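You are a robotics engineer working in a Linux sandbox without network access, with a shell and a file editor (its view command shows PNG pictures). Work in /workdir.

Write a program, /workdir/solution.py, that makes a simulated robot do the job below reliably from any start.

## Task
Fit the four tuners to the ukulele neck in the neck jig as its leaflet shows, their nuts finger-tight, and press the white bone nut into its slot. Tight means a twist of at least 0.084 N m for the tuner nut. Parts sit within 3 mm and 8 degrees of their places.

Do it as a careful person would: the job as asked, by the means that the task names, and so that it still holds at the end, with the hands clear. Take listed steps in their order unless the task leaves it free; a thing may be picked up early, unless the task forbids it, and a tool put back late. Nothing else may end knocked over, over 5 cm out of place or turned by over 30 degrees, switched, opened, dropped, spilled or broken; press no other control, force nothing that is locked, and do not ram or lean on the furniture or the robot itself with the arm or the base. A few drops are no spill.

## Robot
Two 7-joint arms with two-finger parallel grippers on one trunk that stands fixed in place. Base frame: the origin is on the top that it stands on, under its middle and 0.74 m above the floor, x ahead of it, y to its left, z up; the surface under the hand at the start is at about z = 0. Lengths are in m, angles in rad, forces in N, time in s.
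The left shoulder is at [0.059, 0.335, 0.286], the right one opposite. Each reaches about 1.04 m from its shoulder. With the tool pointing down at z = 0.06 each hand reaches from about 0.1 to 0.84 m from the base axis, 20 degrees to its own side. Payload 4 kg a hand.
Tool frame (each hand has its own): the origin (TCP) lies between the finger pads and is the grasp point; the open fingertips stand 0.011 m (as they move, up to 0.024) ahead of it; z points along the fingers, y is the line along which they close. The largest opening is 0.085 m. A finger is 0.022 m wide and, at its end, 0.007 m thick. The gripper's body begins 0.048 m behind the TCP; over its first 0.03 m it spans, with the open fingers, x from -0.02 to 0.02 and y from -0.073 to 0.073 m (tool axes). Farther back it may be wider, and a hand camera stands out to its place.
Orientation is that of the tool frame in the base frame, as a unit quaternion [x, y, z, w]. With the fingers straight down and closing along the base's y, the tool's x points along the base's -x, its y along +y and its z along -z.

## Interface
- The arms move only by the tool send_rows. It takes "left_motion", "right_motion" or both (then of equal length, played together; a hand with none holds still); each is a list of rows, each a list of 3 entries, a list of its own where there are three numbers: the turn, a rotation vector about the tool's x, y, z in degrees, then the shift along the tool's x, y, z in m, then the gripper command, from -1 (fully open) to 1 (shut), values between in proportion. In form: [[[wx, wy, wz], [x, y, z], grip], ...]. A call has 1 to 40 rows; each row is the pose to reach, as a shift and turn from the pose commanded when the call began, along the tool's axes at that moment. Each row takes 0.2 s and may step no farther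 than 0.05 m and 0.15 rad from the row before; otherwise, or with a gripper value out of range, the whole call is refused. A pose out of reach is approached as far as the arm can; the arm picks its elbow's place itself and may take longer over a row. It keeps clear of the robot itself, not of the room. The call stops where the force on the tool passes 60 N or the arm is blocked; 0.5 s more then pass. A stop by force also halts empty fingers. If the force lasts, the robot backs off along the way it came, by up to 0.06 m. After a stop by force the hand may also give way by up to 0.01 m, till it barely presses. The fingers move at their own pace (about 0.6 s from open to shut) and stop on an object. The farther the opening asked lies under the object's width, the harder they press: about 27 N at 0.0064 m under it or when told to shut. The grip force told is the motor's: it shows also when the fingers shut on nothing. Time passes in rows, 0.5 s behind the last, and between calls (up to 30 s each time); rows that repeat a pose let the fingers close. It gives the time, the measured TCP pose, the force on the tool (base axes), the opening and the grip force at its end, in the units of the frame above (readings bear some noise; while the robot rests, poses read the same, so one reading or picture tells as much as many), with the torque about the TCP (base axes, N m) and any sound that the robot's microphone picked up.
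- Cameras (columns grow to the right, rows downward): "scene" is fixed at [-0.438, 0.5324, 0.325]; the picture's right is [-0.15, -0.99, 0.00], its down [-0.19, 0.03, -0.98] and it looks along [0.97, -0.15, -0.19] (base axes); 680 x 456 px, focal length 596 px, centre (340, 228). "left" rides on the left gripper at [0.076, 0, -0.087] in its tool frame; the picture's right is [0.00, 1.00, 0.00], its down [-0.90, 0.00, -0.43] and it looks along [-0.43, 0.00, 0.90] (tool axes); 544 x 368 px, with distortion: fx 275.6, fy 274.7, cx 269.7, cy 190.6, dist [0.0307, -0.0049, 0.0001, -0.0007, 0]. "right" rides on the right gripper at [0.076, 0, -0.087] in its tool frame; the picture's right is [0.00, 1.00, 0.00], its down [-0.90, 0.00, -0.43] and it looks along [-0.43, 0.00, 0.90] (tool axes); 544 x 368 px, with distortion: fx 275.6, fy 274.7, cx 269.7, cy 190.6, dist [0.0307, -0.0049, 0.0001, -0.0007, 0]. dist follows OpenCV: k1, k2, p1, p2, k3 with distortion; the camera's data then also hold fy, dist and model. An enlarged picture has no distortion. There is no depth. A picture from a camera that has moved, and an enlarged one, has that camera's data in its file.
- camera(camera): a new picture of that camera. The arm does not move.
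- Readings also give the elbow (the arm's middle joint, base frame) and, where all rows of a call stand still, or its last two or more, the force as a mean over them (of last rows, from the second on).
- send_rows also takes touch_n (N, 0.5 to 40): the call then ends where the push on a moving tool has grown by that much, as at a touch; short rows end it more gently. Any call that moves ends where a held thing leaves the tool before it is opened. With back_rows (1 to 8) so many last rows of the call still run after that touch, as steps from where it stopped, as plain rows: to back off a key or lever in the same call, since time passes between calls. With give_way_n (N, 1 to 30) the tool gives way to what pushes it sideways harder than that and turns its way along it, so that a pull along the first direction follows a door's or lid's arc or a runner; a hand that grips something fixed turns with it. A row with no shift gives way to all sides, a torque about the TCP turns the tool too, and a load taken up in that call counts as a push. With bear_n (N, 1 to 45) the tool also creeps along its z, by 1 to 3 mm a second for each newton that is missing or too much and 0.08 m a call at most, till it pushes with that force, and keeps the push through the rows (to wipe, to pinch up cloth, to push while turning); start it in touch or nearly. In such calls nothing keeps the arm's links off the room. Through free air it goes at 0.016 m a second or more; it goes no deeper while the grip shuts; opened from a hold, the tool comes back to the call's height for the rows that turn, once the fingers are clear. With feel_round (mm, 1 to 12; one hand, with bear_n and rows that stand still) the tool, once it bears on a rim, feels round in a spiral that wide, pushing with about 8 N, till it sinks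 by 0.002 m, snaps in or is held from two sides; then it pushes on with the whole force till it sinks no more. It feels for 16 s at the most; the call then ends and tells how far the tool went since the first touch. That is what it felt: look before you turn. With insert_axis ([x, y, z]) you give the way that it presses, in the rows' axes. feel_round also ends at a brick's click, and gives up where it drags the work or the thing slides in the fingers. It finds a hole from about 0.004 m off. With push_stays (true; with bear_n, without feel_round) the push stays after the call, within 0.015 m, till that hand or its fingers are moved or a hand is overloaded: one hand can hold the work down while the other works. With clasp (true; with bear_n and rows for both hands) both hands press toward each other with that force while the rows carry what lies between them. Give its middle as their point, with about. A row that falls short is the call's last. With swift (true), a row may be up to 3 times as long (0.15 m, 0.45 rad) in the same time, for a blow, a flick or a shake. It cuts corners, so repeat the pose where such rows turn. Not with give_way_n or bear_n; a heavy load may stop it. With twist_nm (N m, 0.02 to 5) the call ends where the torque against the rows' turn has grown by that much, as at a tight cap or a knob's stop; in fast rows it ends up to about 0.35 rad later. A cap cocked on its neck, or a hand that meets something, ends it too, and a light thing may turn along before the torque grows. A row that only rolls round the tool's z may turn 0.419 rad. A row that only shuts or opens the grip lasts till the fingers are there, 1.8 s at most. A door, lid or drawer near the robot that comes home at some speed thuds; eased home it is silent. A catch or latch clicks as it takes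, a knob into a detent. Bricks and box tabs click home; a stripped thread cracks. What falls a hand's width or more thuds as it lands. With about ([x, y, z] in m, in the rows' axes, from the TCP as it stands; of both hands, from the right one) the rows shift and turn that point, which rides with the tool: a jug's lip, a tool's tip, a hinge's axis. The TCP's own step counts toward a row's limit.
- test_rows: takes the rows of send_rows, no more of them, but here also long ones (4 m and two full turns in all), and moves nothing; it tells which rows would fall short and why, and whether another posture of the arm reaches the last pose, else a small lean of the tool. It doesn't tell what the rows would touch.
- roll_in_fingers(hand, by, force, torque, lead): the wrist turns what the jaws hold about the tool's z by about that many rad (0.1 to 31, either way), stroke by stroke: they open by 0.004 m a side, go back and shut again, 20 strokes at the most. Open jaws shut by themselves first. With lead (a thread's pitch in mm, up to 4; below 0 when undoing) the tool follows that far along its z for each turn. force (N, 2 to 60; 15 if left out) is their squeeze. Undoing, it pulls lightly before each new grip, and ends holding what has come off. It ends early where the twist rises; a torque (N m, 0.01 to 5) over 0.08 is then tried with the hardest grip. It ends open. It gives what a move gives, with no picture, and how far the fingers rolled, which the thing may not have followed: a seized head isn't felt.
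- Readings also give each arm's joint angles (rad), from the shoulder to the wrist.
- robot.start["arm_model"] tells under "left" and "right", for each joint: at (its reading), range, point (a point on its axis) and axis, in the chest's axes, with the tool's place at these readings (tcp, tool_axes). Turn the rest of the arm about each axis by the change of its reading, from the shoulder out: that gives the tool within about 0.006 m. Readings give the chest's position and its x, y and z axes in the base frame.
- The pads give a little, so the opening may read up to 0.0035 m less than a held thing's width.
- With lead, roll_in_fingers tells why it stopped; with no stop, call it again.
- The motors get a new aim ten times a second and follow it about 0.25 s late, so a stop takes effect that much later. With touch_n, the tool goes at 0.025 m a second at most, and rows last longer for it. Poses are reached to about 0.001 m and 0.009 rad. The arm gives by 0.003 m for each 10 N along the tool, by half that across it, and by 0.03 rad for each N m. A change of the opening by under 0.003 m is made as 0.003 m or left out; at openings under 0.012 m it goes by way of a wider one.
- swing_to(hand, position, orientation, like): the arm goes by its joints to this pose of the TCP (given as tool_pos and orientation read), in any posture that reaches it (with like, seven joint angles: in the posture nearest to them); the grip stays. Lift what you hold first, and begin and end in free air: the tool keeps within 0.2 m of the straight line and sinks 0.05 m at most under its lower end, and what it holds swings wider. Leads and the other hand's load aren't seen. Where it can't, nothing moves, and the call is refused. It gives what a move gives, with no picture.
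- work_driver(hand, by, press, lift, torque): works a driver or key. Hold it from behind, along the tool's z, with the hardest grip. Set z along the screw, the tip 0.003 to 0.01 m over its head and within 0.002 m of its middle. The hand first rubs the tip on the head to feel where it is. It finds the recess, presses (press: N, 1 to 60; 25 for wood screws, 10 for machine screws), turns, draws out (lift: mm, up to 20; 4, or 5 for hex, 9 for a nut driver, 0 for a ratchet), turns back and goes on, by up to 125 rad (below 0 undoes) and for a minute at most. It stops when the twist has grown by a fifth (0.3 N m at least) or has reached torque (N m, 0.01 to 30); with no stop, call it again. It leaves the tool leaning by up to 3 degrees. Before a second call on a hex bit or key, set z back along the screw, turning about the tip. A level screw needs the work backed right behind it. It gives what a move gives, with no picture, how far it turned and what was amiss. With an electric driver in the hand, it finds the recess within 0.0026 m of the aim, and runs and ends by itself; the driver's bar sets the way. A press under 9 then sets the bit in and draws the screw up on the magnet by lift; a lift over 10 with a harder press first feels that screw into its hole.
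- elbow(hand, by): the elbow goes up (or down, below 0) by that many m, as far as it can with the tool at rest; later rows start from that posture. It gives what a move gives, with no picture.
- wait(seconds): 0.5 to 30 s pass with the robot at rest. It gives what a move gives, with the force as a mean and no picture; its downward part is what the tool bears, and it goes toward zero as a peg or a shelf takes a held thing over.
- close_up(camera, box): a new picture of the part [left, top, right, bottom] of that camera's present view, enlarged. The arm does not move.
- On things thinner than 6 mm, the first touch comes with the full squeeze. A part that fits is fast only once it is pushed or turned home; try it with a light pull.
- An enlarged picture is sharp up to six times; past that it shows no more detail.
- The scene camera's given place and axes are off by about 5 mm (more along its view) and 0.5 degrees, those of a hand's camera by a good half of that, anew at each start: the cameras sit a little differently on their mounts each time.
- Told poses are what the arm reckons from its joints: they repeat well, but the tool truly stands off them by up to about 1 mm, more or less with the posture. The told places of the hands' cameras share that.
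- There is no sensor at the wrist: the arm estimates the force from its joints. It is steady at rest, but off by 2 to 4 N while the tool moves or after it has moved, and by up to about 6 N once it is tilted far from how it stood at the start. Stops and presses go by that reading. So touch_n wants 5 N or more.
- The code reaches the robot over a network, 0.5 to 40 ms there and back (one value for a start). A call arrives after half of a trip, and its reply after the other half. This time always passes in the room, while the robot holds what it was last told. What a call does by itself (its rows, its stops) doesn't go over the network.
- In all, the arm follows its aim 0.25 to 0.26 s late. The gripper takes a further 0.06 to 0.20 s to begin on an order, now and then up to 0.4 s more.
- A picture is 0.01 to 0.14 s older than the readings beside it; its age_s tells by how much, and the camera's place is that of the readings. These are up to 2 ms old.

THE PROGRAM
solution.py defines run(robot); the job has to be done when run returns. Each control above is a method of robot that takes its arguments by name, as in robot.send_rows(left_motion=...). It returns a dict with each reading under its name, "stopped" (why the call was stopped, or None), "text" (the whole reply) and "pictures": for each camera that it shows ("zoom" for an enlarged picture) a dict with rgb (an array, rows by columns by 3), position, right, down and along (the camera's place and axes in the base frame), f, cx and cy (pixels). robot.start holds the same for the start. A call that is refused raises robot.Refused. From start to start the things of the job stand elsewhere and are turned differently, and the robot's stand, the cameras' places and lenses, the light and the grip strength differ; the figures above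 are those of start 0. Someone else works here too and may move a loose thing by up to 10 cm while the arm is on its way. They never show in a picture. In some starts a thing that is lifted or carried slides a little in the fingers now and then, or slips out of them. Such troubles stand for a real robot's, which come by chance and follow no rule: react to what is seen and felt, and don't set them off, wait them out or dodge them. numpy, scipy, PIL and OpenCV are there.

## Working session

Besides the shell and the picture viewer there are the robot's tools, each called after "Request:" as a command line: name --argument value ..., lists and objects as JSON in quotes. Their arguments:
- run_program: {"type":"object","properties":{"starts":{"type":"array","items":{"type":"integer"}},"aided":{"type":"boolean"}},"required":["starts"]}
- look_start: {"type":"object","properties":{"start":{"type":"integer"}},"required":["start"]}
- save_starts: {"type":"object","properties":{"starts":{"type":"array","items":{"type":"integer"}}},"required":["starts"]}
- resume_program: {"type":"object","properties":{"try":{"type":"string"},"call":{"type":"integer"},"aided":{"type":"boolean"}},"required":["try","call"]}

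Start 0 reads:
time: 0.0
left_tool_pos: [0.4371, 0.5484, 0.2627]
left_orientation: [-0.001, 1.0, 0.0, 0.001]
left_contact_force: [0.0, 0.0, 0.0]
left_wrist_torque: [0.0, 0.0, 0.0]
left_width: 0.0853
left_finger_force: 0.0
left_joint angles: [-0.138, 0.365, 0.55, 1.602, -0.201, 1.23, -2.417]
left_elbow: [0.2111, 0.3572, 0.6781]
right_tool_pos: [0.376, 0.0133, 0.346]
right_orientation: [0.001, 1.0, 0.0, 0.0]
right_contact_force: [0.0, 0.0, 0.0]
right_wrist_torque: [0.0, 0.0, 0.0]
right_width: 0.0853
right_finger_force: 0.0
right_joint angles: [0.836, 0.372, 0.017, 1.271, -0.007, 1.499, 2.323]
right_elbow: [0.1659, -0.2199, 0.6779]
chest position: [-0.0, -0.0, 0.2859]
chest axes: [[1.0, -0.0002, 0.0], [0.0002, 1.0, 0.0], [0.0, 0.0, 1.0]]
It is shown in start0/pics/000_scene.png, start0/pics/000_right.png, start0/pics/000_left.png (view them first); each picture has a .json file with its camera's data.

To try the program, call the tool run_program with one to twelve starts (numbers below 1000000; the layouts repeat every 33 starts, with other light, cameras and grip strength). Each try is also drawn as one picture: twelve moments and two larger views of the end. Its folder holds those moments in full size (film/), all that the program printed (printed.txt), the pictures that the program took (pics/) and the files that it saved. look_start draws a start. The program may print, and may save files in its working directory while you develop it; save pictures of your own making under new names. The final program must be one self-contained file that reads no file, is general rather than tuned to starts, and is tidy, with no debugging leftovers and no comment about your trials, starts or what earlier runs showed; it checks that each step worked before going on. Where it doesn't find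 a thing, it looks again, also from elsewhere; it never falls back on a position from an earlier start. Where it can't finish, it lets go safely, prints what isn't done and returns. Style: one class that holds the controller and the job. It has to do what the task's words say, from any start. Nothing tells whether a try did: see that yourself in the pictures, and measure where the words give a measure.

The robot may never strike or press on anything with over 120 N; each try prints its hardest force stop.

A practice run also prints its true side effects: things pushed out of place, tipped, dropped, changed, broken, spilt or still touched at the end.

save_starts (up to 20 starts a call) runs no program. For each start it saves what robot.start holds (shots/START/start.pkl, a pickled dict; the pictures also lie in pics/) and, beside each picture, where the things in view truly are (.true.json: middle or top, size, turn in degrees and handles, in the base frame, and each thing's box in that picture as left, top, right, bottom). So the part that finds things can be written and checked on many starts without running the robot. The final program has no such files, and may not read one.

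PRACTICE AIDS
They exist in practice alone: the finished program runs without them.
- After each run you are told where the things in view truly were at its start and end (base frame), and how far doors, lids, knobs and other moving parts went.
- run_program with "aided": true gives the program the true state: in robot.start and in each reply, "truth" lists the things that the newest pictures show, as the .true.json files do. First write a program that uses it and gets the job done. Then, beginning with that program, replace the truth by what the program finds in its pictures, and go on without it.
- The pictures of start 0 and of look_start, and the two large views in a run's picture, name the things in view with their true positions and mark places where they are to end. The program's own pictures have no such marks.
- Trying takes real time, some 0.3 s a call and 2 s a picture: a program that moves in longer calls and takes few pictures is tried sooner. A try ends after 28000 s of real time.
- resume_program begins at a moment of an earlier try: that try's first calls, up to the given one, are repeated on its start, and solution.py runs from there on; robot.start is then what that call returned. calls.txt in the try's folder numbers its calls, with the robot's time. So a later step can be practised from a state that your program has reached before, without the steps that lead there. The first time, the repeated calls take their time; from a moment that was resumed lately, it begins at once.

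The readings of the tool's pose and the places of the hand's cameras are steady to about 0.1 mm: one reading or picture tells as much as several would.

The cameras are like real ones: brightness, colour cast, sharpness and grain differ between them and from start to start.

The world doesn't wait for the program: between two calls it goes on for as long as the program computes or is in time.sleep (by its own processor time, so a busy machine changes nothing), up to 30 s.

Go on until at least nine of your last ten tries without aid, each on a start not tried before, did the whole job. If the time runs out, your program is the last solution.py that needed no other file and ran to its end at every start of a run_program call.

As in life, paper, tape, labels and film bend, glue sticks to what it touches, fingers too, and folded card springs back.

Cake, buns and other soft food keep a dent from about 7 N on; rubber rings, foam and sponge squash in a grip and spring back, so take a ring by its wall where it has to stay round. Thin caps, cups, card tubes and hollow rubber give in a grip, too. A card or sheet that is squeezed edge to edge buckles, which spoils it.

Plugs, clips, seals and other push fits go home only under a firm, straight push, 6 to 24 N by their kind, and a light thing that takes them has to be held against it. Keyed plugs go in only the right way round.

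```bash
cd /workdir; ls -laR . | head -50; cat start0/pics/*.json; nproc; python3 -c "import numpy, scipy, cv2, PIL; print(numpy.__version__, scipy.__version__, cv2.__version__, PIL.__version__)"
```

```text
.:
total 16
drwxr-xr-x  4 agent agent 4096 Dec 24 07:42 .
drwxr-xr-x 22 root  root  4096 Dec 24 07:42 ..
drwxr-xr-x  2 agent agent 4096 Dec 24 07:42 pics
drwxr-xr-x  3 agent agent 4096 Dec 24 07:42 start0

./pics:
total 8
drwxr-xr-x 2 agent agent 4096 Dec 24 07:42 .
drwxr-xr-x 4 agent agent 4096 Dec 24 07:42 ..

./start0:
total 12
drwxr-xr-x 3 agent agent 4096 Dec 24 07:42 .
drwxr-xr-x 4 agent agent 4096 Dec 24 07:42 ..
drwxr-xr-x 2 agent agent 4096 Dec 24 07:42 pics

./start0/pics:
total 976
drwxr-xr-x 2 agent agent   4096 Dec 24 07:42 .
drwxr-xr-x 3 agent agent   4096 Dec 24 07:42 ..
-rw-r--r-- 1 agent agent    275 Jan  1  1970 000_left.json
-rw-r--r-- 1 agent agent 272065 Jan  1  1970 000_left.png
-rw-r--r-- 1 agent agent    276 Jan  1  1970 000_right.json
-rw-r--r-- 1 agent agent 323215 Jan  1  1970 000_right.png
-rw-r--r-- 1 agent agent    196 Jan  1  1970 000_scene.json
-rw-r--r-- 1 agent agent 378342 Jan  1  1970 000_scene.png
{"position": [0.3618, 0.5484, 0.3491], "right": [0.0005, 1.0, -0.0016], "down": [0.9022, 0.0003, 0.4314], "along": [0.4314, -0.0017, -0.9022], "f": 275.6, "cx": 269.7, "cy": 190.6, "fy": 274.7, "dist": [0.0307, -0.0049, 0.0001, -0.0007, 0], "model": "radial", "age_s": 0.122}{"position": [0.3006, 0.0135, 0.4323], "right": [0.0024, 1.0, -0.0004], "down": [0.9026, -0.0019, 0.4306], "along": [0.4306, -0.0014, -0.9026], "f": 275.6, "cx": 269.7, "cy": 190.6, "fy": 274.7, "dist": [0.0307, -0.0049, 0.0001, -0.0007, 0], "model": "radial", "age_s": 0.123}{"position": [-0.438, 0.5324, 0.325], "right": [-0.1486, -0.9889, 0.0], "down": [-0.1925, 0.0289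, -0.9809], "along": [0.97, -0.1458, -0.1947], "f": 595.6, "cx": 340.0, "cy": 228.0, "age_s": 0.129}2
2.3.5 1.16.1 4.12.0 12.3.0
```

View /workdir/start0/pics/000_scene.png

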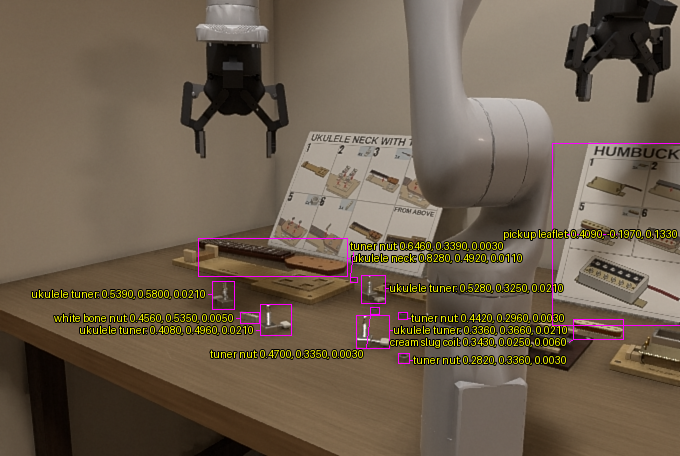

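View /workdir/start0/pics/000_right.png

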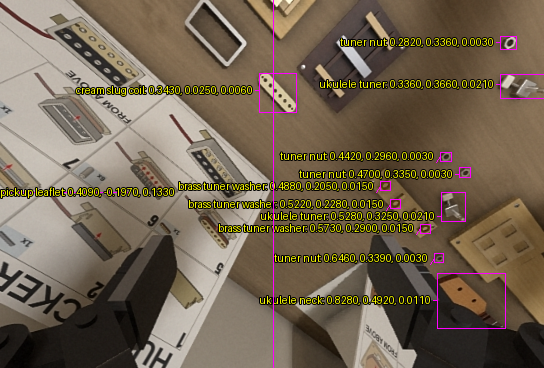

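View /workdir/start0/pics/000_left.png

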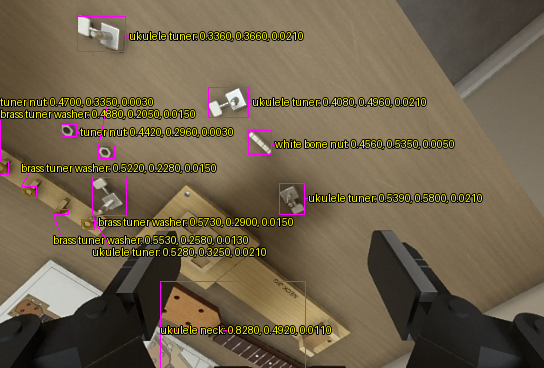

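Request:
save_starts --starts '[0,1,2,3,4,5,6,7,8,9,10,11,12,13,14,15,16,17,18,19]'

```text
shots/0: start.pkl, pics/000_scene.true.json, pics/000_right.true.json, pics/000_left.true.json
shots/1: start.pkl, pics/000_scene.true.json, pics/000_right.true.json, pics/000_left.true.json
shots/2: start.pkl, pics/000_scene.true.json, pics/000_right.true.json, pics/000_left.true.json
shots/3: start.pkl, pics/000_scene.true.json, pics/000_right.true.json, pics/000_left.true.json
shots/4: start.pkl, pics/000_scene.true.json, pics/000_right.true.json, pics/000_left.true.json
shots/5: start.pkl, pics/000_scene.true.json, pics/000_right.true.json, pics/000_left.true.json
shots/6: start.pkl, pics/000_scene.true.json, pics/000_right.true.json, pics/000_left.true.json
shots/7: start.pkl, pics/000_scene.true.json, pics/000_right.true.json, pics/000_left.true.json
shots/8: start.pkl, pics/000_scene.true.json, pics/000_right.true.json, pics/000_left.true.json
shots/9: start.pkl, pics/000_scene.true.json, pics/000_right.true.json, pics/000_left.true.json
shots/10: start.pkl, pics/000_scene.true.json, pics/000_right.true.json, pics/000_left.true.json
shots/11: start.pkl, pics/000_scene.true.json, pics/000_right.true.json, pics/000_left.true.json
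shots/12: start.pkl, pics/000_scene.true.json, pics/000_right.true.json, pics/000_left.true.json
shots/13: start.pkl, pics/000_scene.true.json, pics/000_right.true.json, pics/000_left.true.json
shots/14: start.pkl, pics/000_scene.true.json, pics/000_right.true.json, pics/000_left.true.json
shots/15: start.pkl, pics/000_scene.true.json, pics/000_right.true.json, pics/000_left.true.json
shots/16: start.pkl, pics/000_scene.true.json, pics/000_right.true.json, pics/000_left.true.json
shots/17: start.pkl, pics/000_scene.true.json, pics/000_right.true.json, pics/000_left.true.json
shots/18: start.pkl, pics/000_scene.true.json, pics/000_right.true.json, pics/000_left.true.json
shots/19: start.pkl, pics/000_scene.true.json, pics/000_right.true.json, pics/000_left.true.json
```

Request:
look_start --start 1

```text
time: 0.0
left_tool_pos: [0.4506, 0.0927, 0.2732]
left_orientation: [-0.001, 1.0, -0.001, 0.001]
left_contact_force: [0.0, 0.0, 0.0]
left_wrist_torque: [0.0, 0.0, 0.0]
left_width: 0.0851
left_finger_force: 0.1
left_joint angles: [0.213, 0.429, -0.497, 1.478, 0.208, 1.285, 2.41]
left_elbow: [0.2301, 0.3001, 0.6699]
right_tool_pos: [0.4853, -0.3259, 0.2544]
right_orientation: [0.0, 1.0, 0.0, 0.0]
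right_contact_force: [0.0, 0.0, 0.0]
right_wrist_torque: [0.0, 0.0, 0.0]
right_width: 0.0851
right_finger_force: 0.1
right_joint angles: [-0.719, 0.588, -1.173, 1.613, 0.557, 1.318, 2.602]
right_elbow: [0.2259, -0.4879, 0.639]
chest position: [0.0001, -0.0001, 0.286]
chest axes: [[1.0, 0.0, 0.0], [0.0, 1.0, 0.0], [0.0, 0.0, 1.0]]
pictures: runs/002_start1/pics/000_scene.png, runs/002_start1/pics/000_right.png, runs/002_start1/pics/000_left.png
```

```bash
cd /workdir; ls; ls shots/0 shots/0/pics; python3 - <<'E'
import json,pickle
for c in ['scene','left','right']:
    d=json.load(open(f'shots/0/pics/000_{c}.true.json'))
    print(c)
    for t in (d if isinstance(d,list) else d.get('things',d)):
        print('  ',t)
s=pickle.load(open('shots/0/start.pkl','rb'))
for k,v in s.items():
    if k=='pictures': 
        for c,p in v.items(): print(c,{a:(b if a!='rgb' else b.shape) for a,b in p.items()})
    else: print(k,':',v)
E
```

```text
pics
runs
shots
start0
shots/0:
pics
start.pkl

shots/0/pics:
000_left.json
000_left.png
000_left.true.json
000_right.json
000_right.png
000_right.true.json
000_scene.json
000_scene.png
000_scene.true.json
scene
   {'name': 'ukulele neck', 'centre': [0.828, 0.492, 0.011], 'size': [0.376, 0.074, 0.021], 'yaw': -130.0, 'tilt': 0, 'foot_top_z': [0.0, 0.021], 'box': [198, 238, 347, 276]}
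   {'name': 'ukulele tuner', 'centre': [0.408, 0.496, 0.021], 'size': [0.022, 0.044, 0.042], 'yaw': -157.0, 'tilt': 0, 'foot_top_z': [0.0, 0.042], 'box': [260, 304, 291, 335]}
   {'name': 'brass tuner washer', 'centre': [0.573, 0.29, 0.015], 'size': [0.016, 0.016, 0.002], 'yaw': -135.0, 'tilt': 0, 'foot_top_z': [0.014, 0.016]}
   {'name': 'ukulele tuner', 'centre': [0.539, 0.58, 0.021], 'size': [0.022, 0.044, 0.042], 'yaw': -62.0, 'tilt': 0, 'foot_top_z': [0.0, 0.042], 'box': [212, 281, 234, 309]}
   {'name': 'brass tuner washer', 'centre': [0.553, 0.258, 0.013], 'size': [0.016, 0.016, 0.002], 'yaw': -125.0, 'tilt': 54, 'foot_top_z': [0.004, 0.021]}
   {'name': 'ukulele tuner', 'centre': [0.336, 0.366, 0.021], 'size': [0.022, 0.044, 0.042], 'yaw': 160.0, 'tilt': 0, 'foot_top_z': [0.0, 0.042], 'box': [356, 315, 389, 348]}
   {'name': 'brass tuner washer', 'centre': [0.522, 0.228, 0.015], 'size': [0.016, 0.016, 0.002], 'yaw': -132.0, 'tilt': 0, 'foot_top_z': [0.014, 0.016]}
   {'name': 'ukulele tuner', 'centre': [0.528, 0.325, 0.021], 'size': [0.022, 0.044, 0.042], 'yaw': 117.0, 'tilt': 0, 'foot_top_z': [0.0, 0.042], 'box': [361, 275, 385, 303]}
   {'name': 'brass tuner washer', 'centre': [0.488, 0.205, 0.015], 'size': [0.016, 0.016, 0.002], 'yaw': -135.0, 'tilt': 0, 'foot_top_z': [0.014, 0.016]}
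   {'name': 'tuner nut', 'centre': [0.442, 0.296, 0.003], 'size': [0.013, 0.015, 0.006], 'yaw': -120.0, 'tilt': 0, 'foot_top_z': [0.0, 0.006], 'box': [398, 312, 407, 319]}
   {'name': 'tuner nut', 'centre': [0.282, 0.336, 0.003], 'size': [0.013, 0.015, 0.006], 'yaw': 85.0, 'tilt': 0, 'foot_top_z': [0.0, 0.006], 'box': [398, 353, 409, 363]}
   {'name': 'tuner nut', 'centre': [0.646, 0.339, 0.003], 'size': [0.013, 0.015, 0.006], 'yaw': -153.0, 'tilt': 0, 'foot_top_z': [0.0, 0.006], 'box': [350, 277, 357, 282]}
   {'name': 'tuner nut', 'centre': [0.47, 0.335, 0.003], 'size': [0.013, 0.015, 0.006], 'yaw': 112.0, 'tilt': 0, 'foot_top_z': [0.0, 0.006], 'box': [370, 307, 379, 314]}
   {'name': 'white bone nut', 'centre': [0.456, 0.535, 0.005], 'size': [0.006, 0.036, 0.01], 'yaw': -44.0, 'tilt': 0, 'foot_top_z': [0.0, 0.01], 'box': [240, 312, 259, 323]}
   {'name': 'pickup leaflet', 'centre': [0.409, -0.197, 0.133], 'size': [0.42, 0.193, 0.265], 'yaw': -135.0, 'tilt': 0, 'foot_top_z': [0.0, 0.265], 'box': [552, 143, 680, 325]}
   {'name': 'cream slug coil', 'centre': [0.343, 0.025, 0.006], 'size': [0.068, 0.018, 0.011], 'yaw': -135.0, 'tilt': 0, 'foot_top_z': [0.0, 0.011], 'box': [573, 319, 623, 339]}
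left
   {'name': 'ukulele neck', 'centre': [0.828, 0.492, 0.011], 'size': [0.376, 0.074, 0.021], 'yaw': -130.0, 'tilt': 0, 'foot_top_z': [0.0, 0.021], 'box': [160, 281, 305, 375]}
   {'name': 'ukulele tuner', 'centre': [0.408, 0.496, 0.021], 'size': [0.022, 0.044, 0.042], 'yaw': -157.0, 'tilt': 0, 'foot_top_z': [0.0, 0.042], 'box': [208, 87, 248, 117]}
   {'name': 'brass tuner washer', 'centre': [0.573, 0.29, 0.015], 'size': [0.016, 0.016, 0.002], 'yaw': -135.0, 'tilt': 0, 'foot_top_z': [0.014, 0.016], 'box': [81, 219, 94, 229]}
   {'name': 'ukulele tuner', 'centre': [0.539, 0.58, 0.021], 'size': [0.022, 0.044, 0.042], 'yaw': -62.0, 'tilt': 0, 'foot_top_z': [0.0, 0.042], 'box': [279, 183, 304, 214]}
   {'name': 'brass tuner washer', 'centre': [0.553, 0.258, 0.013], 'size': [0.016, 0.016, 0.002], 'yaw': -125.0, 'tilt': 54, 'foot_top_z': [0.004, 0.021], 'box': [53, 209, 68, 214]}
   {'name': 'ukulele tuner', 'centre': [0.336, 0.366, 0.021], 'size': [0.022, 0.044, 0.042], 'yaw': 160.0, 'tilt': 0, 'foot_top_z': [0.0, 0.042], 'box': [77, 16, 125, 51]}
   {'name': 'brass tuner washer', 'centre': [0.522, 0.228, 0.015], 'size': [0.016, 0.016, 0.002], 'yaw': -132.0, 'tilt': 0, 'foot_top_z': [0.014, 0.016], 'box': [21, 186, 36, 197]}
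   {'name': 'ukulele tuner', 'centre': [0.528, 0.325, 0.021], 'size': [0.022, 0.044, 0.042], 'yaw': 117.0, 'tilt': 0, 'foot_top_z': [0.0, 0.042], 'box': [92, 177, 126, 215]}
   {'name': 'brass tuner washer', 'centre': [0.488, 0.205, 0.015], 'size': [0.016, 0.016, 0.002], 'yaw': -135.0, 'tilt': 0, 'foot_top_z': [0.014, 0.016], 'box': [-8, 161, 8, 174]}
   {'name': 'tuner nut', 'centre': [0.442, 0.296, 0.003], 'size': [0.013, 0.015, 0.006], 'yaw': -120.0, 'tilt': 0, 'foot_top_z': [0.0, 0.006], 'box': [61, 124, 76, 136]}
   {'name': 'tuner nut', 'centre': [0.282, 0.336, 0.003], 'size': [0.013, 0.015, 0.006], 'yaw': 85.0, 'tilt': 0, 'foot_top_z': [0.0, 0.006]}
   {'name': 'tuner nut', 'centre': [0.646, 0.339, 0.003], 'size': [0.013, 0.015, 0.006], 'yaw': -153.0, 'tilt': 0, 'foot_top_z': [0.0, 0.006]}
   {'name': 'tuner nut', 'centre': [0.47, 0.335, 0.003], 'size': [0.013, 0.015, 0.006], 'yaw': 112.0, 'tilt': 0, 'foot_top_z': [0.0, 0.006], 'box': [98, 145, 114, 158]}
   {'name': 'white bone nut', 'centre': [0.456, 0.535, 0.005], 'size': [0.006, 0.036, 0.01], 'yaw': -44.0, 'tilt': 0, 'foot_top_z': [0.0, 0.01], 'box': [248, 130, 271, 154]}
   {'name': 'pickup leaflet', 'centre': [0.409, -0.197, 0.133], 'size': [0.42, 0.193, 0.265], 'yaw': -135.0, 'tilt': 0, 'foot_top_z': [0.0, 0.265]}
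   {'name': 'cream slug coil', 'centre': [0.343, 0.025, 0.006], 'size': [0.068, 0.018, 0.011], 'yaw': -135.0, 'tilt': 0, 'foot_top_z': [0.0, 0.011]}
right
   {'name': 'ukulele neck', 'centre': [0.828, 0.492, 0.011], 'size': [0.376, 0.074, 0.021], 'yaw': -130.0, 'tilt': 0, 'foot_top_z': [0.0, 0.021], 'box': [437, 273, 505, 328]}
   {'name': 'ukulele tuner', 'centre': [0.408, 0.496, 0.021], 'size': [0.022, 0.044, 0.042], 'yaw': -157.0, 'tilt': 0, 'foot_top_z': [0.0, 0.042]}
   {'name': 'brass tuner washer', 'centre': [0.573, 0.29, 0.015], 'size': [0.016, 0.016, 0.002], 'yaw': -135.0, 'tilt': 0, 'foot_top_z': [0.014, 0.016], 'box': [420, 224, 430, 233]}
   {'name': 'ukulele tuner', 'centre': [0.539, 0.58, 0.021], 'size': [0.022, 0.044, 0.042], 'yaw': -62.0, 'tilt': 0, 'foot_top_z': [0.0, 0.042]}
   {'name': 'brass tuner washer', 'centre': [0.553, 0.258, 0.013], 'size': [0.016, 0.016, 0.002], 'yaw': -125.0, 'tilt': 54, 'foot_top_z': [0.004, 0.021]}
   {'name': 'ukulele tuner', 'centre': [0.336, 0.366, 0.021], 'size': [0.022, 0.044, 0.042], 'yaw': 160.0, 'tilt': 0, 'foot_top_z': [0.0, 0.042], 'box': [500, 74, 548, 98]}
   {'name': 'brass tuner washer', 'centre': [0.522, 0.228, 0.015], 'size': [0.016, 0.016, 0.002], 'yaw': -132.0, 'tilt': 0, 'foot_top_z': [0.014, 0.016], 'box': [390, 199, 400, 208]}
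   {'name': 'ukulele tuner', 'centre': [0.528, 0.325, 0.021], 'size': [0.022, 0.044, 0.042], 'yaw': 117.0, 'tilt': 0, 'foot_top_z': [0.0, 0.042], 'box': [441, 192, 465, 221]}
   {'name': 'brass tuner washer', 'centre': [0.488, 0.205, 0.015], 'size': [0.016, 0.016, 0.002], 'yaw': -135.0, 'tilt': 0, 'foot_top_z': [0.014, 0.016], 'box': [380, 181, 390, 190]}
   {'name': 'tuner nut', 'centre': [0.442, 0.296, 0.003], 'size': [0.013, 0.015, 0.006], 'yaw': -120.0, 'tilt': 0, 'foot_top_z': [0.0, 0.006], 'box': [440, 152, 451, 161]}
   {'name': 'tuner nut', 'centre': [0.282, 0.336, 0.003], 'size': [0.013, 0.015, 0.006], 'yaw': 85.0, 'tilt': 0, 'foot_top_z': [0.0, 0.006], 'box': [500, 36, 516, 49]}
   {'name': 'tuner nut', 'centre': [0.646, 0.339, 0.003], 'size': [0.013, 0.015, 0.006], 'yaw': -153.0, 'tilt': 0, 'foot_top_z': [0.0, 0.006], 'box': [434, 253, 443, 262]}
   {'name': 'tuner nut', 'centre': [0.47, 0.335, 0.003], 'size': [0.013, 0.015, 0.006], 'yaw': 112.0, 'tilt': 0, 'foot_top_z': [0.0, 0.006], 'box': [459, 167, 470, 177]}
   {'name': 'white bone nut', 'centre': [0.456, 0.535, 0.005], 'size': [0.006, 0.036, 0.01], 'yaw': -44.0, 'tilt': 0, 'foot_top_z': [0.0, 0.01]}
   {'name': 'pickup leaflet', 'centre': [0.409, -0.197, 0.133], 'size': [0.42, 0.193, 0.265], 'yaw': -135.0, 'tilt': 0, 'foot_top_z': [0.0, 0.265], 'box': [-19, -5, 273, 387]}
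   {'name': 'cream slug coil', 'centre': [0.343, 0.025, 0.006], 'size': [0.068, 0.018, 0.011], 'yaw': -135.0, 'tilt': 0, 'foot_top_z': [0.0, 0.011], 'box': [259, 73, 296, 112]}
stopped : None
text : time: 0.0
left_tool_pos: [0.4371, 0.5484, 0.2627]
left_orientation: [-0.001, 1.0, 0.0, 0.001]
left_contact_force: [0.0, 0.0, 0.0]
left_wrist_torque: [0.0, 0.0, 0.0]
left_width: 0.0853
left_finger_force: 0.0
left_joint angles: [-0.138, 0.365, 0.55, 1.602, -0.201, 1.23, -2.417]
left_elbow: [0.2111, 0.3572, 0.6781]
right_tool_pos: [0.376, 0.0133, 0.346]
right_orientation: [0.001, 1.0, 0.0, 0.0]
right_contact_force: [0.0, 0.0, 0.0]
right_wrist_torque: [0.0, 0.0, 0.0]
right_width: 0.0853
right_finger_force: 0.0
right_joint angles: [0.836, 0.372, 0.017, 1.271, -0.007, 1.499, 2.323]
right_elbow: [0.1659, -0.2199, 0.6779]
chest position: [-0.0, -0.0, 0.2859]
chest axes: [[1.0, -0.0002, 0.0], [0.0002, 1.0, 0.0], [0.0, 0.0, 1.0]]
time : 0.0
left_tool_pos : [0.4371, 0.5484, 0.2627]
left_orientation : [-0.001, 1.0, 0.0, 0.001]
left_contact_force : [0.0, 0.0, 0.0]
left_wrist_torque : [0.0, 0.0, 0.0]
left_width : 0.0853
left_finger_force : 0.0
left_joint angles : [-0.138, 0.365, 0.55, 1.602, -0.201, 1.23, -2.417]
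left_elbow : [0.2111, 0.3572, 0.6781]
right_tool_pos : [0.376, 0.0133, 0.346]
right_orientation : [0.001, 1.0, 0.0, 0.0]
right_contact_force : [0.0, 0.0, 0.0]
right_wrist_torque : [0.0, 0.0, 0.0]
right_width : 0.0853
right_finger_force : 0.0
right_joint angles : [0.836, 0.372, 0.017, 1.271, -0.007, 1.499, 2.323]
right_elbow : [0.1659, -0.2199, 0.6779]
chest position : [-0.0, -0.0, 0.2859]
chest axes : [[1.0, -0.0002, 0.0], [0.0002, 1.0, 0.0], [0.0, 0.0, 1.0]]
scene {'position': array([-0.438 ,  0.5324,  0.325 ]), 'right': array([-0.1486, -0.9889,  0.    ]), 'down': array([-0.1925,  0.0289, -0.9809]), 'along': array([ 0.97  , -0.1458, -0.1947]), 'f': 595.6, 'cx': 340.0, 'cy': 228.0, 'age_s': 0.129, 'rgb': (456, 680, 3)}
right {'position': array([0.3006, 0.0135, 0.4323]), 'right': array([ 2.4e-03,  1.0e+00, -4.0e-04]), 'down': array([ 0.9026, -0.0019,  0.4306]), 'along': array([ 0.4306, -0.0014, -0.9026]), 'f': 275.6, 'cx': 269.7, 'cy': 190.6, 'fy': 274.7, 'dist': array([ 0.0307, -0.0049,  0.0001, -0.0007,  0.    ]), 'model': 'radial', 'age_s': 0.123, 'rgb': (368, 544, 3)}
left {'position': array([0.3618, 0.5484, 0.3491]), 'right': array([ 5.0e-04,  1.0e+00, -1.6e-03]), 'down': array([9.022e-01, 3.000e-04, 4.314e-01]), 'along': array([ 0.4314, -0.0017, -0.9022]), 'f': 275.6, 'cx': 269.7, 'cy': 190.6, 'fy': 274.7, 'dist': array([ 0.0307, -0.0049,  0.0001, -0.0007,  0.    ]), 'model': 'radial', 'age_s': 0.122, 'rgb': (368, 544, 3)}
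arm_model : {'left': {'at': [-0.1384, 0.36408, 0.54995, 1.60204, -0.20019, 1.23116, -2.41693], 'range': [[-3.05433, 3.05433], [-2.19911, 2.19911], [-3.05433, 3.05433], [0.03491, 2.53073], [-3.05433, 3.05433], [-2.04204, 2.04204], [-3.05433, 3.05433]], 'point': [[0.06, 0.33, -0.1283], [0.0593, 0.3353, 0.0], [0.1326, 0.352, 0.1966], [0.2106, 0.3573, 0.392], [0.3615, 0.4828, 0.3215], [0.4364, 0.549, 0.2862], [0.4367, 0.5487, 0.1188]], 'axis': [[0.0, 0.0, -1.0], [-0.1379, 0.9904, 0.0], [0.3527, 0.0491, 0.9344], [-0.6013, 0.777, 0.1861], [0.7056, 0.6257, -0.3327], [-0.6638, 0.7479, -0.0013], [0.0012, -0.0007, -1.0]], 'slides': [False, False, False, False, False, False, False], 'tcp': [0.4369, 0.5486, -0.0233], 'tool_axes': [[-1.0, -0.0012, -0.0012], [-0.0012, 1.0, -0.0007], [0.0012, -0.0007, -1.0]]}, 'right': {'at': [0.83531, 0.37158, 0.01833, 1.27043, -0.00663, 1.49924, 2.32303], 'range': [[-3.05433, 3.05433], [-2.19911, 2.19911], [-3.05433, 3.05433], [0.03491, 2.53073], [-3.05433, 3.05433], [-2.04204, 2.04204], [-3.05433, 3.05433]], 'point': [[0.06, -0.33, -0.1283], [0.064, -0.3336, 0.0], [0.12, -0.2812, 0.1961], [0.1665, -0.2203, 0.392], [0.304, -0.0642, 0.3772], [0.3762, 0.013, 0.3697], [0.3761, 0.0132, 0.2022]], 'axis': [[0.0, 0.0, 1.0], [-0.7415, 0.6709, 0.0], [-0.2436, -0.2692, -0.9318], [-0.73, 0.6834, -0.0066], [-0.6821, -0.7278, 0.071], [-0.7297, 0.6838, 0.0], [-0.0003, -0.0003, 1.0]], 'slides': [False, False, False, False, False, False, False], 'tcp': [0.3761, 0.0132, 0.0602], 'tool_axes': [[-1.0, 0.0007, -0.0003], [0.0007, 1.0, 0.0003], [0.0003, 0.0003, -1.0]]}}
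```

View /workdir/runs/002_start1/pics/000_scene.png

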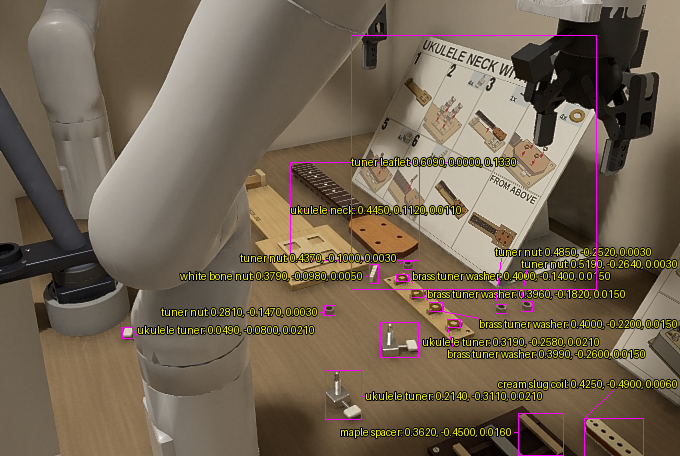

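View /workdir/runs/002_start1/pics/000_left.png

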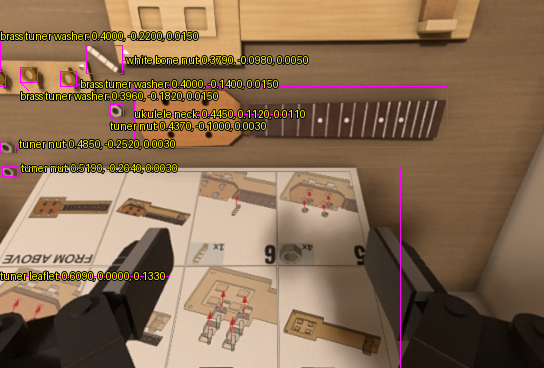

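View /workdir/runs/002_start1/pics/000_right.png

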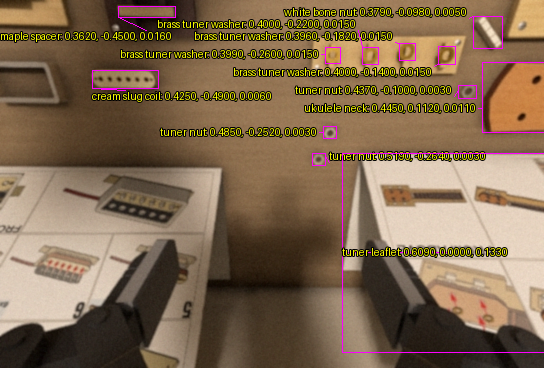

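Request:
save_starts --starts '[20,21,22,23,24,25,26,27,28,29,30,31,32]'

```text
shots/20: start.pkl, pics/000_scene.true.json, pics/000_right.true.json, pics/000_left.true.json
shots/21: start.pkl, pics/000_scene.true.json, pics/000_right.true.json, pics/000_left.true.json
shots/22: start.pkl, pics/000_scene.true.json, pics/000_right.true.json, pics/000_left.true.json
shots/23: start.pkl, pics/000_scene.true.json, pics/000_right.true.json, pics/000_left.true.json
shots/24: start.pkl, pics/000_scene.true.json, pics/000_right.true.json, pics/000_left.true.json
shots/25: start.pkl, pics/000_scene.true.json, pics/000_right.true.json, pics/000_left.true.json
shots/26: start.pkl, pics/000_scene.true.json, pics/000_right.true.json, pics/000_left.true.json
shots/27: start.pkl, pics/000_scene.true.json, pics/000_right.true.json, pics/000_left.true.json
shots/28: start.pkl, pics/000_scene.true.json, pics/000_right.true.json, pics/000_left.true.json
shots/29: start.pkl, pics/000_scene.true.json, pics/000_right.true.json, pics/000_left.true.json
shots/30: start.pkl, pics/000_scene.true.json, pics/000_right.true.json, pics/000_left.true.json
shots/31: start.pkl, pics/000_scene.true.json, pics/000_right.true.json, pics/000_left.true.json
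shots/32: start.pkl, pics/000_scene.true.json, pics/000_right.true.json, pics/000_left.true.json
```

```bash
cd /workdir; mkdir -p dev; cat > dev/table.py <<'E'
import json,pickle,glob,os
for s in range(33):
    if not os.path.exists(f'shots/{s}'): continue
    T={}
    for c in ['scene','left','right']:
        d=json.load(open(f'shots/{s}/pics/000_{c}.true.json'))
        for t in (d if isinstance(d,list) else d.get('things',d)):
            T[(t['name'],tuple(t['centre']))]=t
    st=pickle.load(open(f'shots/{s}/start.pkl','rb'))
    print('==',s,'L',st['left_tool_pos'],'R',st['right_tool_pos'],'scene',st['pictures']['scene']['position'])
    names=sorted(set(k[0] for k in T))
    for n in names:
        print('   ',n,[ (t['centre'][0],t['centre'][1],t['centre'][2],int(t['yaw']))+((('tilt',t['tilt']),) if t['tilt'] else ()) for k,t in T.items() if k[0]==n])
E
python3 dev/table.py | head -120
```

```text
== 0 L [0.4371, 0.5484, 0.2627] R [0.376, 0.0133, 0.346] scene [-0.438   0.5324  0.325 ]
    brass tuner washer [(0.573, 0.29, 0.015, -135), (0.553, 0.258, 0.013, -125, ('tilt', 54)), (0.522, 0.228, 0.015, -132), (0.488, 0.205, 0.015, -135)]
    cream slug coil [(0.343, 0.025, 0.006, -135)]
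    pickup leaflet [(0.409, -0.197, 0.133, -135)]
    tuner nut [(0.442, 0.296, 0.003, -120), (0.282, 0.336, 0.003, 85), (0.646, 0.339, 0.003, -153), (0.47, 0.335, 0.003, 112)]
    ukulele neck [(0.828, 0.492, 0.011, -130)]
    ukulele tuner [(0.408, 0.496, 0.021, -157), (0.539, 0.58, 0.021, -62), (0.336, 0.366, 0.021, 160), (0.528, 0.325, 0.021, 117)]
    white bone nut [(0.456, 0.535, 0.005, -44)]
== 1 L [0.4506, 0.0927, 0.2732] R [0.4853, -0.3259, 0.2544] scene [-0.0296 -0.7473  0.4937]
    brass tuner washer [(0.4, -0.14, 0.015, -90), (0.396, -0.182, 0.015, -86), (0.4, -0.22, 0.015, -90), (0.399, -0.26, 0.015, -102)]
    cream slug coil [(0.425, -0.49, 0.006, -90)]
    maple spacer [(0.362, -0.45, 0.016, -90)]
    tuner leaflet [(0.609, 0.0, 0.133, -90)]
    tuner nut [(0.281, -0.147, 0.003, 105), (0.519, -0.264, 0.003, -56), (0.437, -0.1, 0.003, -168), (0.485, -0.252, 0.003, -171)]
    ukulele neck [(0.445, 0.112, 0.011, -90)]
    ukulele tuner [(0.214, -0.311, 0.021, -173), (0.319, -0.258, 0.021, -111), (0.049, -0.08, 0.021, 64)]
    white bone nut [(0.379, -0.098, 0.005, 138)]
== 2 L [0.4205, 0.1867, 0.3053] R [0.4463, -0.1104, 0.2784] scene [-0.29   -1.0094  0.3645]
    bar magnet [(0.32, -0.35, 0.016, -90)]
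    brass tuner washer [(0.397, -0.042, 0.015, -94), (0.395, -0.08, 0.015, -88), (0.4, -0.12, 0.015, -90), (0.4, -0.16, 0.015, -90)]
    maple spacer [(0.362, -0.35, 0.016, -90)]
    tuner leaflet [(0.624, 0.089, 0.133, -90)]
    tuner nut [(0.462, -0.186, 0.003, 97), (0.46, -0.002, 0.003, 113), (0.337, -0.242, 0.003, 61)]
    ukulele neck [(0.454, 0.264, 0.011, -87)]
    ukulele tuner [(0.208, -0.263, 0.021, 69), (0.481, -0.086, 0.021, -142), (0.046, -0.12, 0.021, -10), (0.26, -0.063, 0.021, 131)]
    white bone nut [(0.378, -0.197, 0.005, 151)]
== 3 L [0.4129, 0.6286, 0.2952] R [0.452, 0.0865, 0.312] scene [-0.1458  0.1605  0.7472]
    bar magnet [(0.262, 0.092, 0.016, -135)]
    brass tuner washer [(0.538, 0.256, 0.015, -136), (0.513, 0.225, 0.015, -138), (0.481, 0.198, 0.015, -135), (0.448, 0.175, 0.015, -132)]
    maple spacer [(0.291, 0.062, 0.016, -135)]
    tuner nut [(0.427, 0.558, 0.003, 13), (0.438, 0.475, 0.003, -98), (0.297, 0.343, 0.003, 72), (0.395, 0.085, 0.003, -61)]
    ukulele neck [(0.734, 0.398, 0.011, -134)]
    ukulele tuner [(0.59, 0.139, 0.021, -126), (0.341, 0.151, 0.021, -122), (0.469, 0.279, 0.021, -90), (0.583, 0.224, 0.021, 165)]
    white bone nut [(0.479, 0.118, 0.005, 13)]
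== 4 L [0.4577, 0.2939, 0.3025] R [0.4517, -0.0865, 0.2516] scene [ 0.0632 -0.7221  0.5081]
    bar magnet [(0.32, -0.35, 0.016, -90)]
    brass tuner washer [(0.398, -0.038, 0.015, -97), (0.405, -0.078, 0.015, -85), (0.4, -0.12, 0.015, -90), (0.4, -0.16, 0.015, -90)]
    maple spacer [(0.362, -0.35, 0.016, -90)]
    tuner leaflet [(0.629, 0.11, 0.133, -90)]
    tuner nut [(0.504, 0.144, 0.003, -149), (0.252, -0.014, 0.003, 31), (0.33, -0.151, 0.003, 106)]
    ukulele neck [(0.438, 0.196, 0.011, -88)]
    ukulele tuner [(0.268, -0.144, 0.021, 64), (0.126, -0.191, 0.021, 130), (0.472, -0.116, 0.021, -15), (0.176, -0.055, 0.021, -53)]
    white bone nut [(0.226, -0.228, 0.005, -112)]
== 5 L [0.4347, 0.15, 0.3261] R [0.457, -0.2941, 0.3265] scene [-0.0723 -0.4285  0.9094]
    brass tuner washer [(0.251, -0.092, 0.015, -96), (0.25, -0.13, 0.015, -90), (0.25, -0.17, 0.015, -90), (0.254, -0.209, 0.015, -98)]
    pickup leaflet [(0.479, -0.55, 0.133, -90)]
    tuner leaflet [(0.479, 0.06, 0.133, -90)]
    tuner nut [(0.392, -0.187, 0.003, -125), (0.308, -0.121, 0.003, 67), (0.345, -0.14, 0.003, -24), (0.341, -0.238, 0.003, 44)]
    ukulele neck [(0.316, 0.214, 0.011, -89)]
    ukulele tuner [(0.157, -0.151, 0.021, -173), (0.313, -0.068, 0.021, -144), (0.065, 0.12, 0.021, 89)]
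    white bone nut [(-0.051, -0.109, 0.005, -154)]
== 6 L [0.4417, 0.1287, 0.3132] R [0.3751, -0.2666, 0.3214] scene [-0.0256  0.0088  1.0168]
    brass tuner washer [(0.409, -0.137, 0.013, -76, ('tilt', 56)), (0.397, -0.181, 0.015, -86), (0.4, -0.22, 0.015, -90), (0.405, -0.272, 0.007, -94)]
    maple spacer [(0.362, -0.45, 0.016, -90)]
    tuner leaflet [(0.629, 0.01, 0.133, -90)]
    tuner nut [(0.231, -0.18, 0.003, 28), (0.488, -0.093, 0.003, -125), (0.442, -0.329, 0.003, 154), (0.132, -0.038, 0.003, 57)]
    ukulele neck [(0.43, 0.148, 0.011, -86)]
    ukulele tuner [(0.052, -0.115, 0.021, 119), (0.431, -0.072, 0.021, -98), (0.225, -0.011, 0.021, -142), (0.306, -0.223, 0.021, 134)]
    white bone nut [(0.054, -0.166, 0.005, 41)]
== 7 L [0.4465, 0.1089, 0.2586] R [0.456, -0.2963, 0.3404] scene [-0.0363 -0.8433  0.3352]
    bar magnet [(0.27, -0.4, 0.016, -90)]
    brass tuner washer [(0.35, -0.09, 0.015, -90), (0.356, -0.127, 0.015, -76), (0.35, -0.17, 0.015, -90), (0.35, -0.21, 0.015, -90)]
    cream slug coil [(0.375, -0.44, 0.006, -90)]
    maple spacer [(0.312, -0.4, 0.016, -90)]
    pickup leaflet [(0.579, -0.55, 0.133, -90)]
    tuner leaflet [(0.581, 0.083, 0.133, -91)]
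    tuner nut [(0.41, -0.141, 0.003, -126), (0.191, -0.157, 0.003, -123), (0.181, -0.254, 0.003, 162), (0.283, -0.062, 0.003, 163)]
    ukulele neck [(0.421, 0.172, 0.011, -91)]
    ukulele tuner [(0.482, -0.224, 0.021, -150)]
    white bone nut [(0.27, -0.246, 0.005, 27)]
== 8 L [0.3888, 0.4387, 0.3242] R [0.3758, 0.0163, 0.2668] scene [-0.2512  0.1521  0.438 ]
    brass tuner washer [(0.576, 0.288, 0.015, -132), (0.541, 0.265, 0.015, -140), (0.518, 0.234, 0.015, -134), (0.488, 0.205, 0.015, -135)]
    cream slug coil [(0.343, 0.025, 0.006, -135)]
    maple spacer [(0.327, 0.098, 0.016, -135)]
    tuner nut [(0.466, 0.276, 0.003, -46), (0.681, 0.297, 0.003, 34), (0.587, 0.225, 0.003, -113), (0.409, 0.373, 0.003, 105)]
    ukulele neck [(0.828, 0.493, 0.011, -128)]
    ukulele tuner [(0.471, 0.411, 0.021, -109), (0.59, 0.097, 0.021, -52), (0.414, 0.241, 0.021, -139), (0.426, 0.518, 0.021, -169)]
    white bone nut [(0.498, 0.136, 0.005, -98)]
== 9 L [0.4293, 0.1654, 0.2962] R [0.4315, -0.1598, 0.2738] scene [-0.1325 -0.3308  0.845 ]
    brass tuner washer [(0.4, -0.04, 0.015, -90), (0.39, -0.077, 0.013, -99, ('tilt', 54)), (0.4, -0.12, 0.015, -90), (0.407, -0.171, 0.007, -86)]
    maple spacer [(0.362, -0.35, 0.016, -90)]
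    tuner leaflet [(0.607, 0.097, 0.133, -88)]
    tuner nut [(0.194, 0.242, 0.003, -82), (0.175, -0.129, 0.003, 57), (0.22, 0.037, 0.003, -159), (0.295, -0.137, 0.003, 50)]
    ukulele neck [(0.439, 0.188, 0.011, -89)]
    ukulele tuner [(0.171, 0.047, 0.021, -130), (0.367, -0.252, 0.021, -29), (0.306, -0.074, 0.021, 47), (0.266, -0.238, 0.021, 177)]
    white bone nut [(0.161, -0.049, 0.005, 163)]
== 10 L [0.4071, 0.4592, 0.2743] R [0.3695, 0.0685, 0.3135] scene [-0.2189 -0.0048  0.4144]
    bar magnet [(0.297, 0.127, 0.016, -135)]
    brass tuner washer [(0.578, 0.287, 0.015, -137), (0.545, 0.262, 0.015, -135), (0.523, 0.226, 0.012, -135, ('tilt', 44)), (0.488, 0.205, 0.015, -135)]
    maple spacer [(0.327, 0.098, 0.016, -135)]
    tuner nut [(0.453, 0.582, 0.003, 88), (0.521, 0.167, 0.003, 113), (0.375, 0.281, 0.003, -162), (0.597, 0.201, 0.003, -132)]
    ukulele neck [(0.833, 0.487, 0.011, -132)]
    ukulele tuner [(0.274, 0.238, 0.021, -138), (0.601, 0.097, 0.021, -176), (0.455, 0.132, 0.021, -50), (0.432, 0.484, 0.021, -109)]
    white bone nut [(0.525, 0.374, 0.005, 12)]
== 11 L [0.4295, 0.1651, 0.3064] R [0.4366, -0.1445, 0.3364] scene [-0.3376 -0.3673  0.728 ]
    brass tuner washer [(0.406, -0.042, 0.015, -89), (0.4, -0.08, 0.015, -90), (0.4, -0.12, 0.015, -90), (0.4, -0.16, 0.015, -90)]
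    maple spacer [(0.362, -0.35, 0.016, -90)]
    tuner leaflet [(0.618, 0.052, 0.133, -92)]
    tuner nut [(0.269, -0.198, 0.003, 130), (0.38, -0.227, 0.003, 6), (0.181, 0.056, 0.003, 74), (0.482, 0.061, 0.003, 134)]
    ukulele neck [(0.453, 0.292, 0.011, -88)]
    ukulele tuner [(0.187, -0.183, 0.021, -107), (0.124, -0.208, 0.021, 148), (0.314, -0.134, 0.021, -134), (0.47, -0.012, 0.021, 105)]
    white bone nut [(0.191, 0.209, 0.005, -22)]
== 12 L [0.4267, 0.172, 0.3001] R [0.455, -0.2974, 0.2711] scene [-0.2336 -0.5288  0.7901]
    bar magnet [(0.27, -0.4, 0.016, -90)]
    brass tuner washer [(0.35, -0.09, 0.015, -90), (0.355, -0.132, 0.015, -91), (0.35, -0.17, 0.015, -90), (0.357, -0.221, 0.007, -89)]
    cream slug coil [(0.375, -0.44, 0.006, -90)]
    maple spacer [(0.312, -0.4, 0.016, -90)]
    pickup leaflet [(0.579, -0.55, 0.133, -90)]
    tuner leaflet [(0.579, 0.06, 0.133, -90)]
    tuner nut [(0.402, -0.058, 0.003, -68), (0.04, -0.177, 0.003, -173), (0.508, -0.219, 0.003, -21), (0.111, -0.173, 0.003, 99)]
    ukulele neck [(0.395, 0.2, 0.011, -80)]
    ukulele tuner [(0.061, -0.138, 0.021, 85)]
    white bone nut [(0.136, 0.02, 0.005, -18)]
== 13 L [0.4853, 0.5325, 0.3338] R [0.376, 0.0161, 0.3421] scene [-0.2437  0.0134  0.4413]
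    brass tuner washer [(0.539, 0.251, 0.015, -133), (0.509, 0.226, 0.015, -135), (0.481, 0.198, 0.015, -135), (0.453, 0.17, 0.015, -135)]
    cream slug coil [(0.307, -0.011, 0.006, -135)]
    maple spacer [(0.291, 0.062, 0.016, -135)]
    tuner nut [(0.462, 0.266, 0.003, 98), (0.643, 0.585, 0.003, 66), (0.531, 0.29, 0.003, 158), (0.328, 0.351, 0.003, -123)]
    ukulele neck [(0.737, 0.394, 0.011, -136)]
    ukulele tuner [(0.57, 0.556, 0.021, 18), (0.345, 0.181, 0.021, 32), (0.443, 0.095, 0.021, -47), (0.289, 0.484, 0.021, 53)]
```

```bash
cd /workdir; python3 - <<'E'
import json,pickle,glob,os
import numpy as np
for s in range(33):
    T={}
    for c in ['scene','left','right']:
        d=json.load(open(f'shots/{s}/pics/000_{c}.true.json'))
        for t in d:
            T[(t['name'],tuple(t['centre']))]=t
    st=pickle.load(open(f'shots/{s}/start.pkl','rb'))
    g=lambda n:[t for k,t in T.items() if k[0]==n]
    nk=g('ukulele neck'); lf=g('tuner leaflet'); w=g('brass tuner washer')
    print(s,'neck',[(t['centre'][:2],t['yaw']) for t in nk],'leaf',[(t['centre'][:2],t['yaw']) for t in lf],'w',np.round(np.mean([t['centre'][:2] for t in w],0),3) if w else None,len(w),'odd',[(t['centre'][2],t['tilt']) for t in w if t['centre'][2]!=0.015], 'n',len(g('ukulele tuner')),len(g('tuner nut')),len(g('white bone nut')), 'tilt',[(t['name'],t['tilt'],t['size']) for k,t in T.items() if t['tilt'] and 'washer' not in t['name']])
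E
python3 - <<'E'
from PIL import Image
import os
os.chdir('/workdir')
for part,(a,b) in enumerate([(0,12),(12,24),(24,33)]):
    W=Image.new('RGB',(680*3,456*4))
    for i,s in enumerate(range(a,b)):
        W.paste(Image.open(f'shots/{s}/pics/000_scene.png'),((i%3)*680,(i//3)*456))
    W.save(f'dev/sheet{part}.png')
E
```

```text
Traceback (most recent call last):
  File "<stdin>", line 8, in <module>
TypeError: string indices must be integers, not 'str'
```

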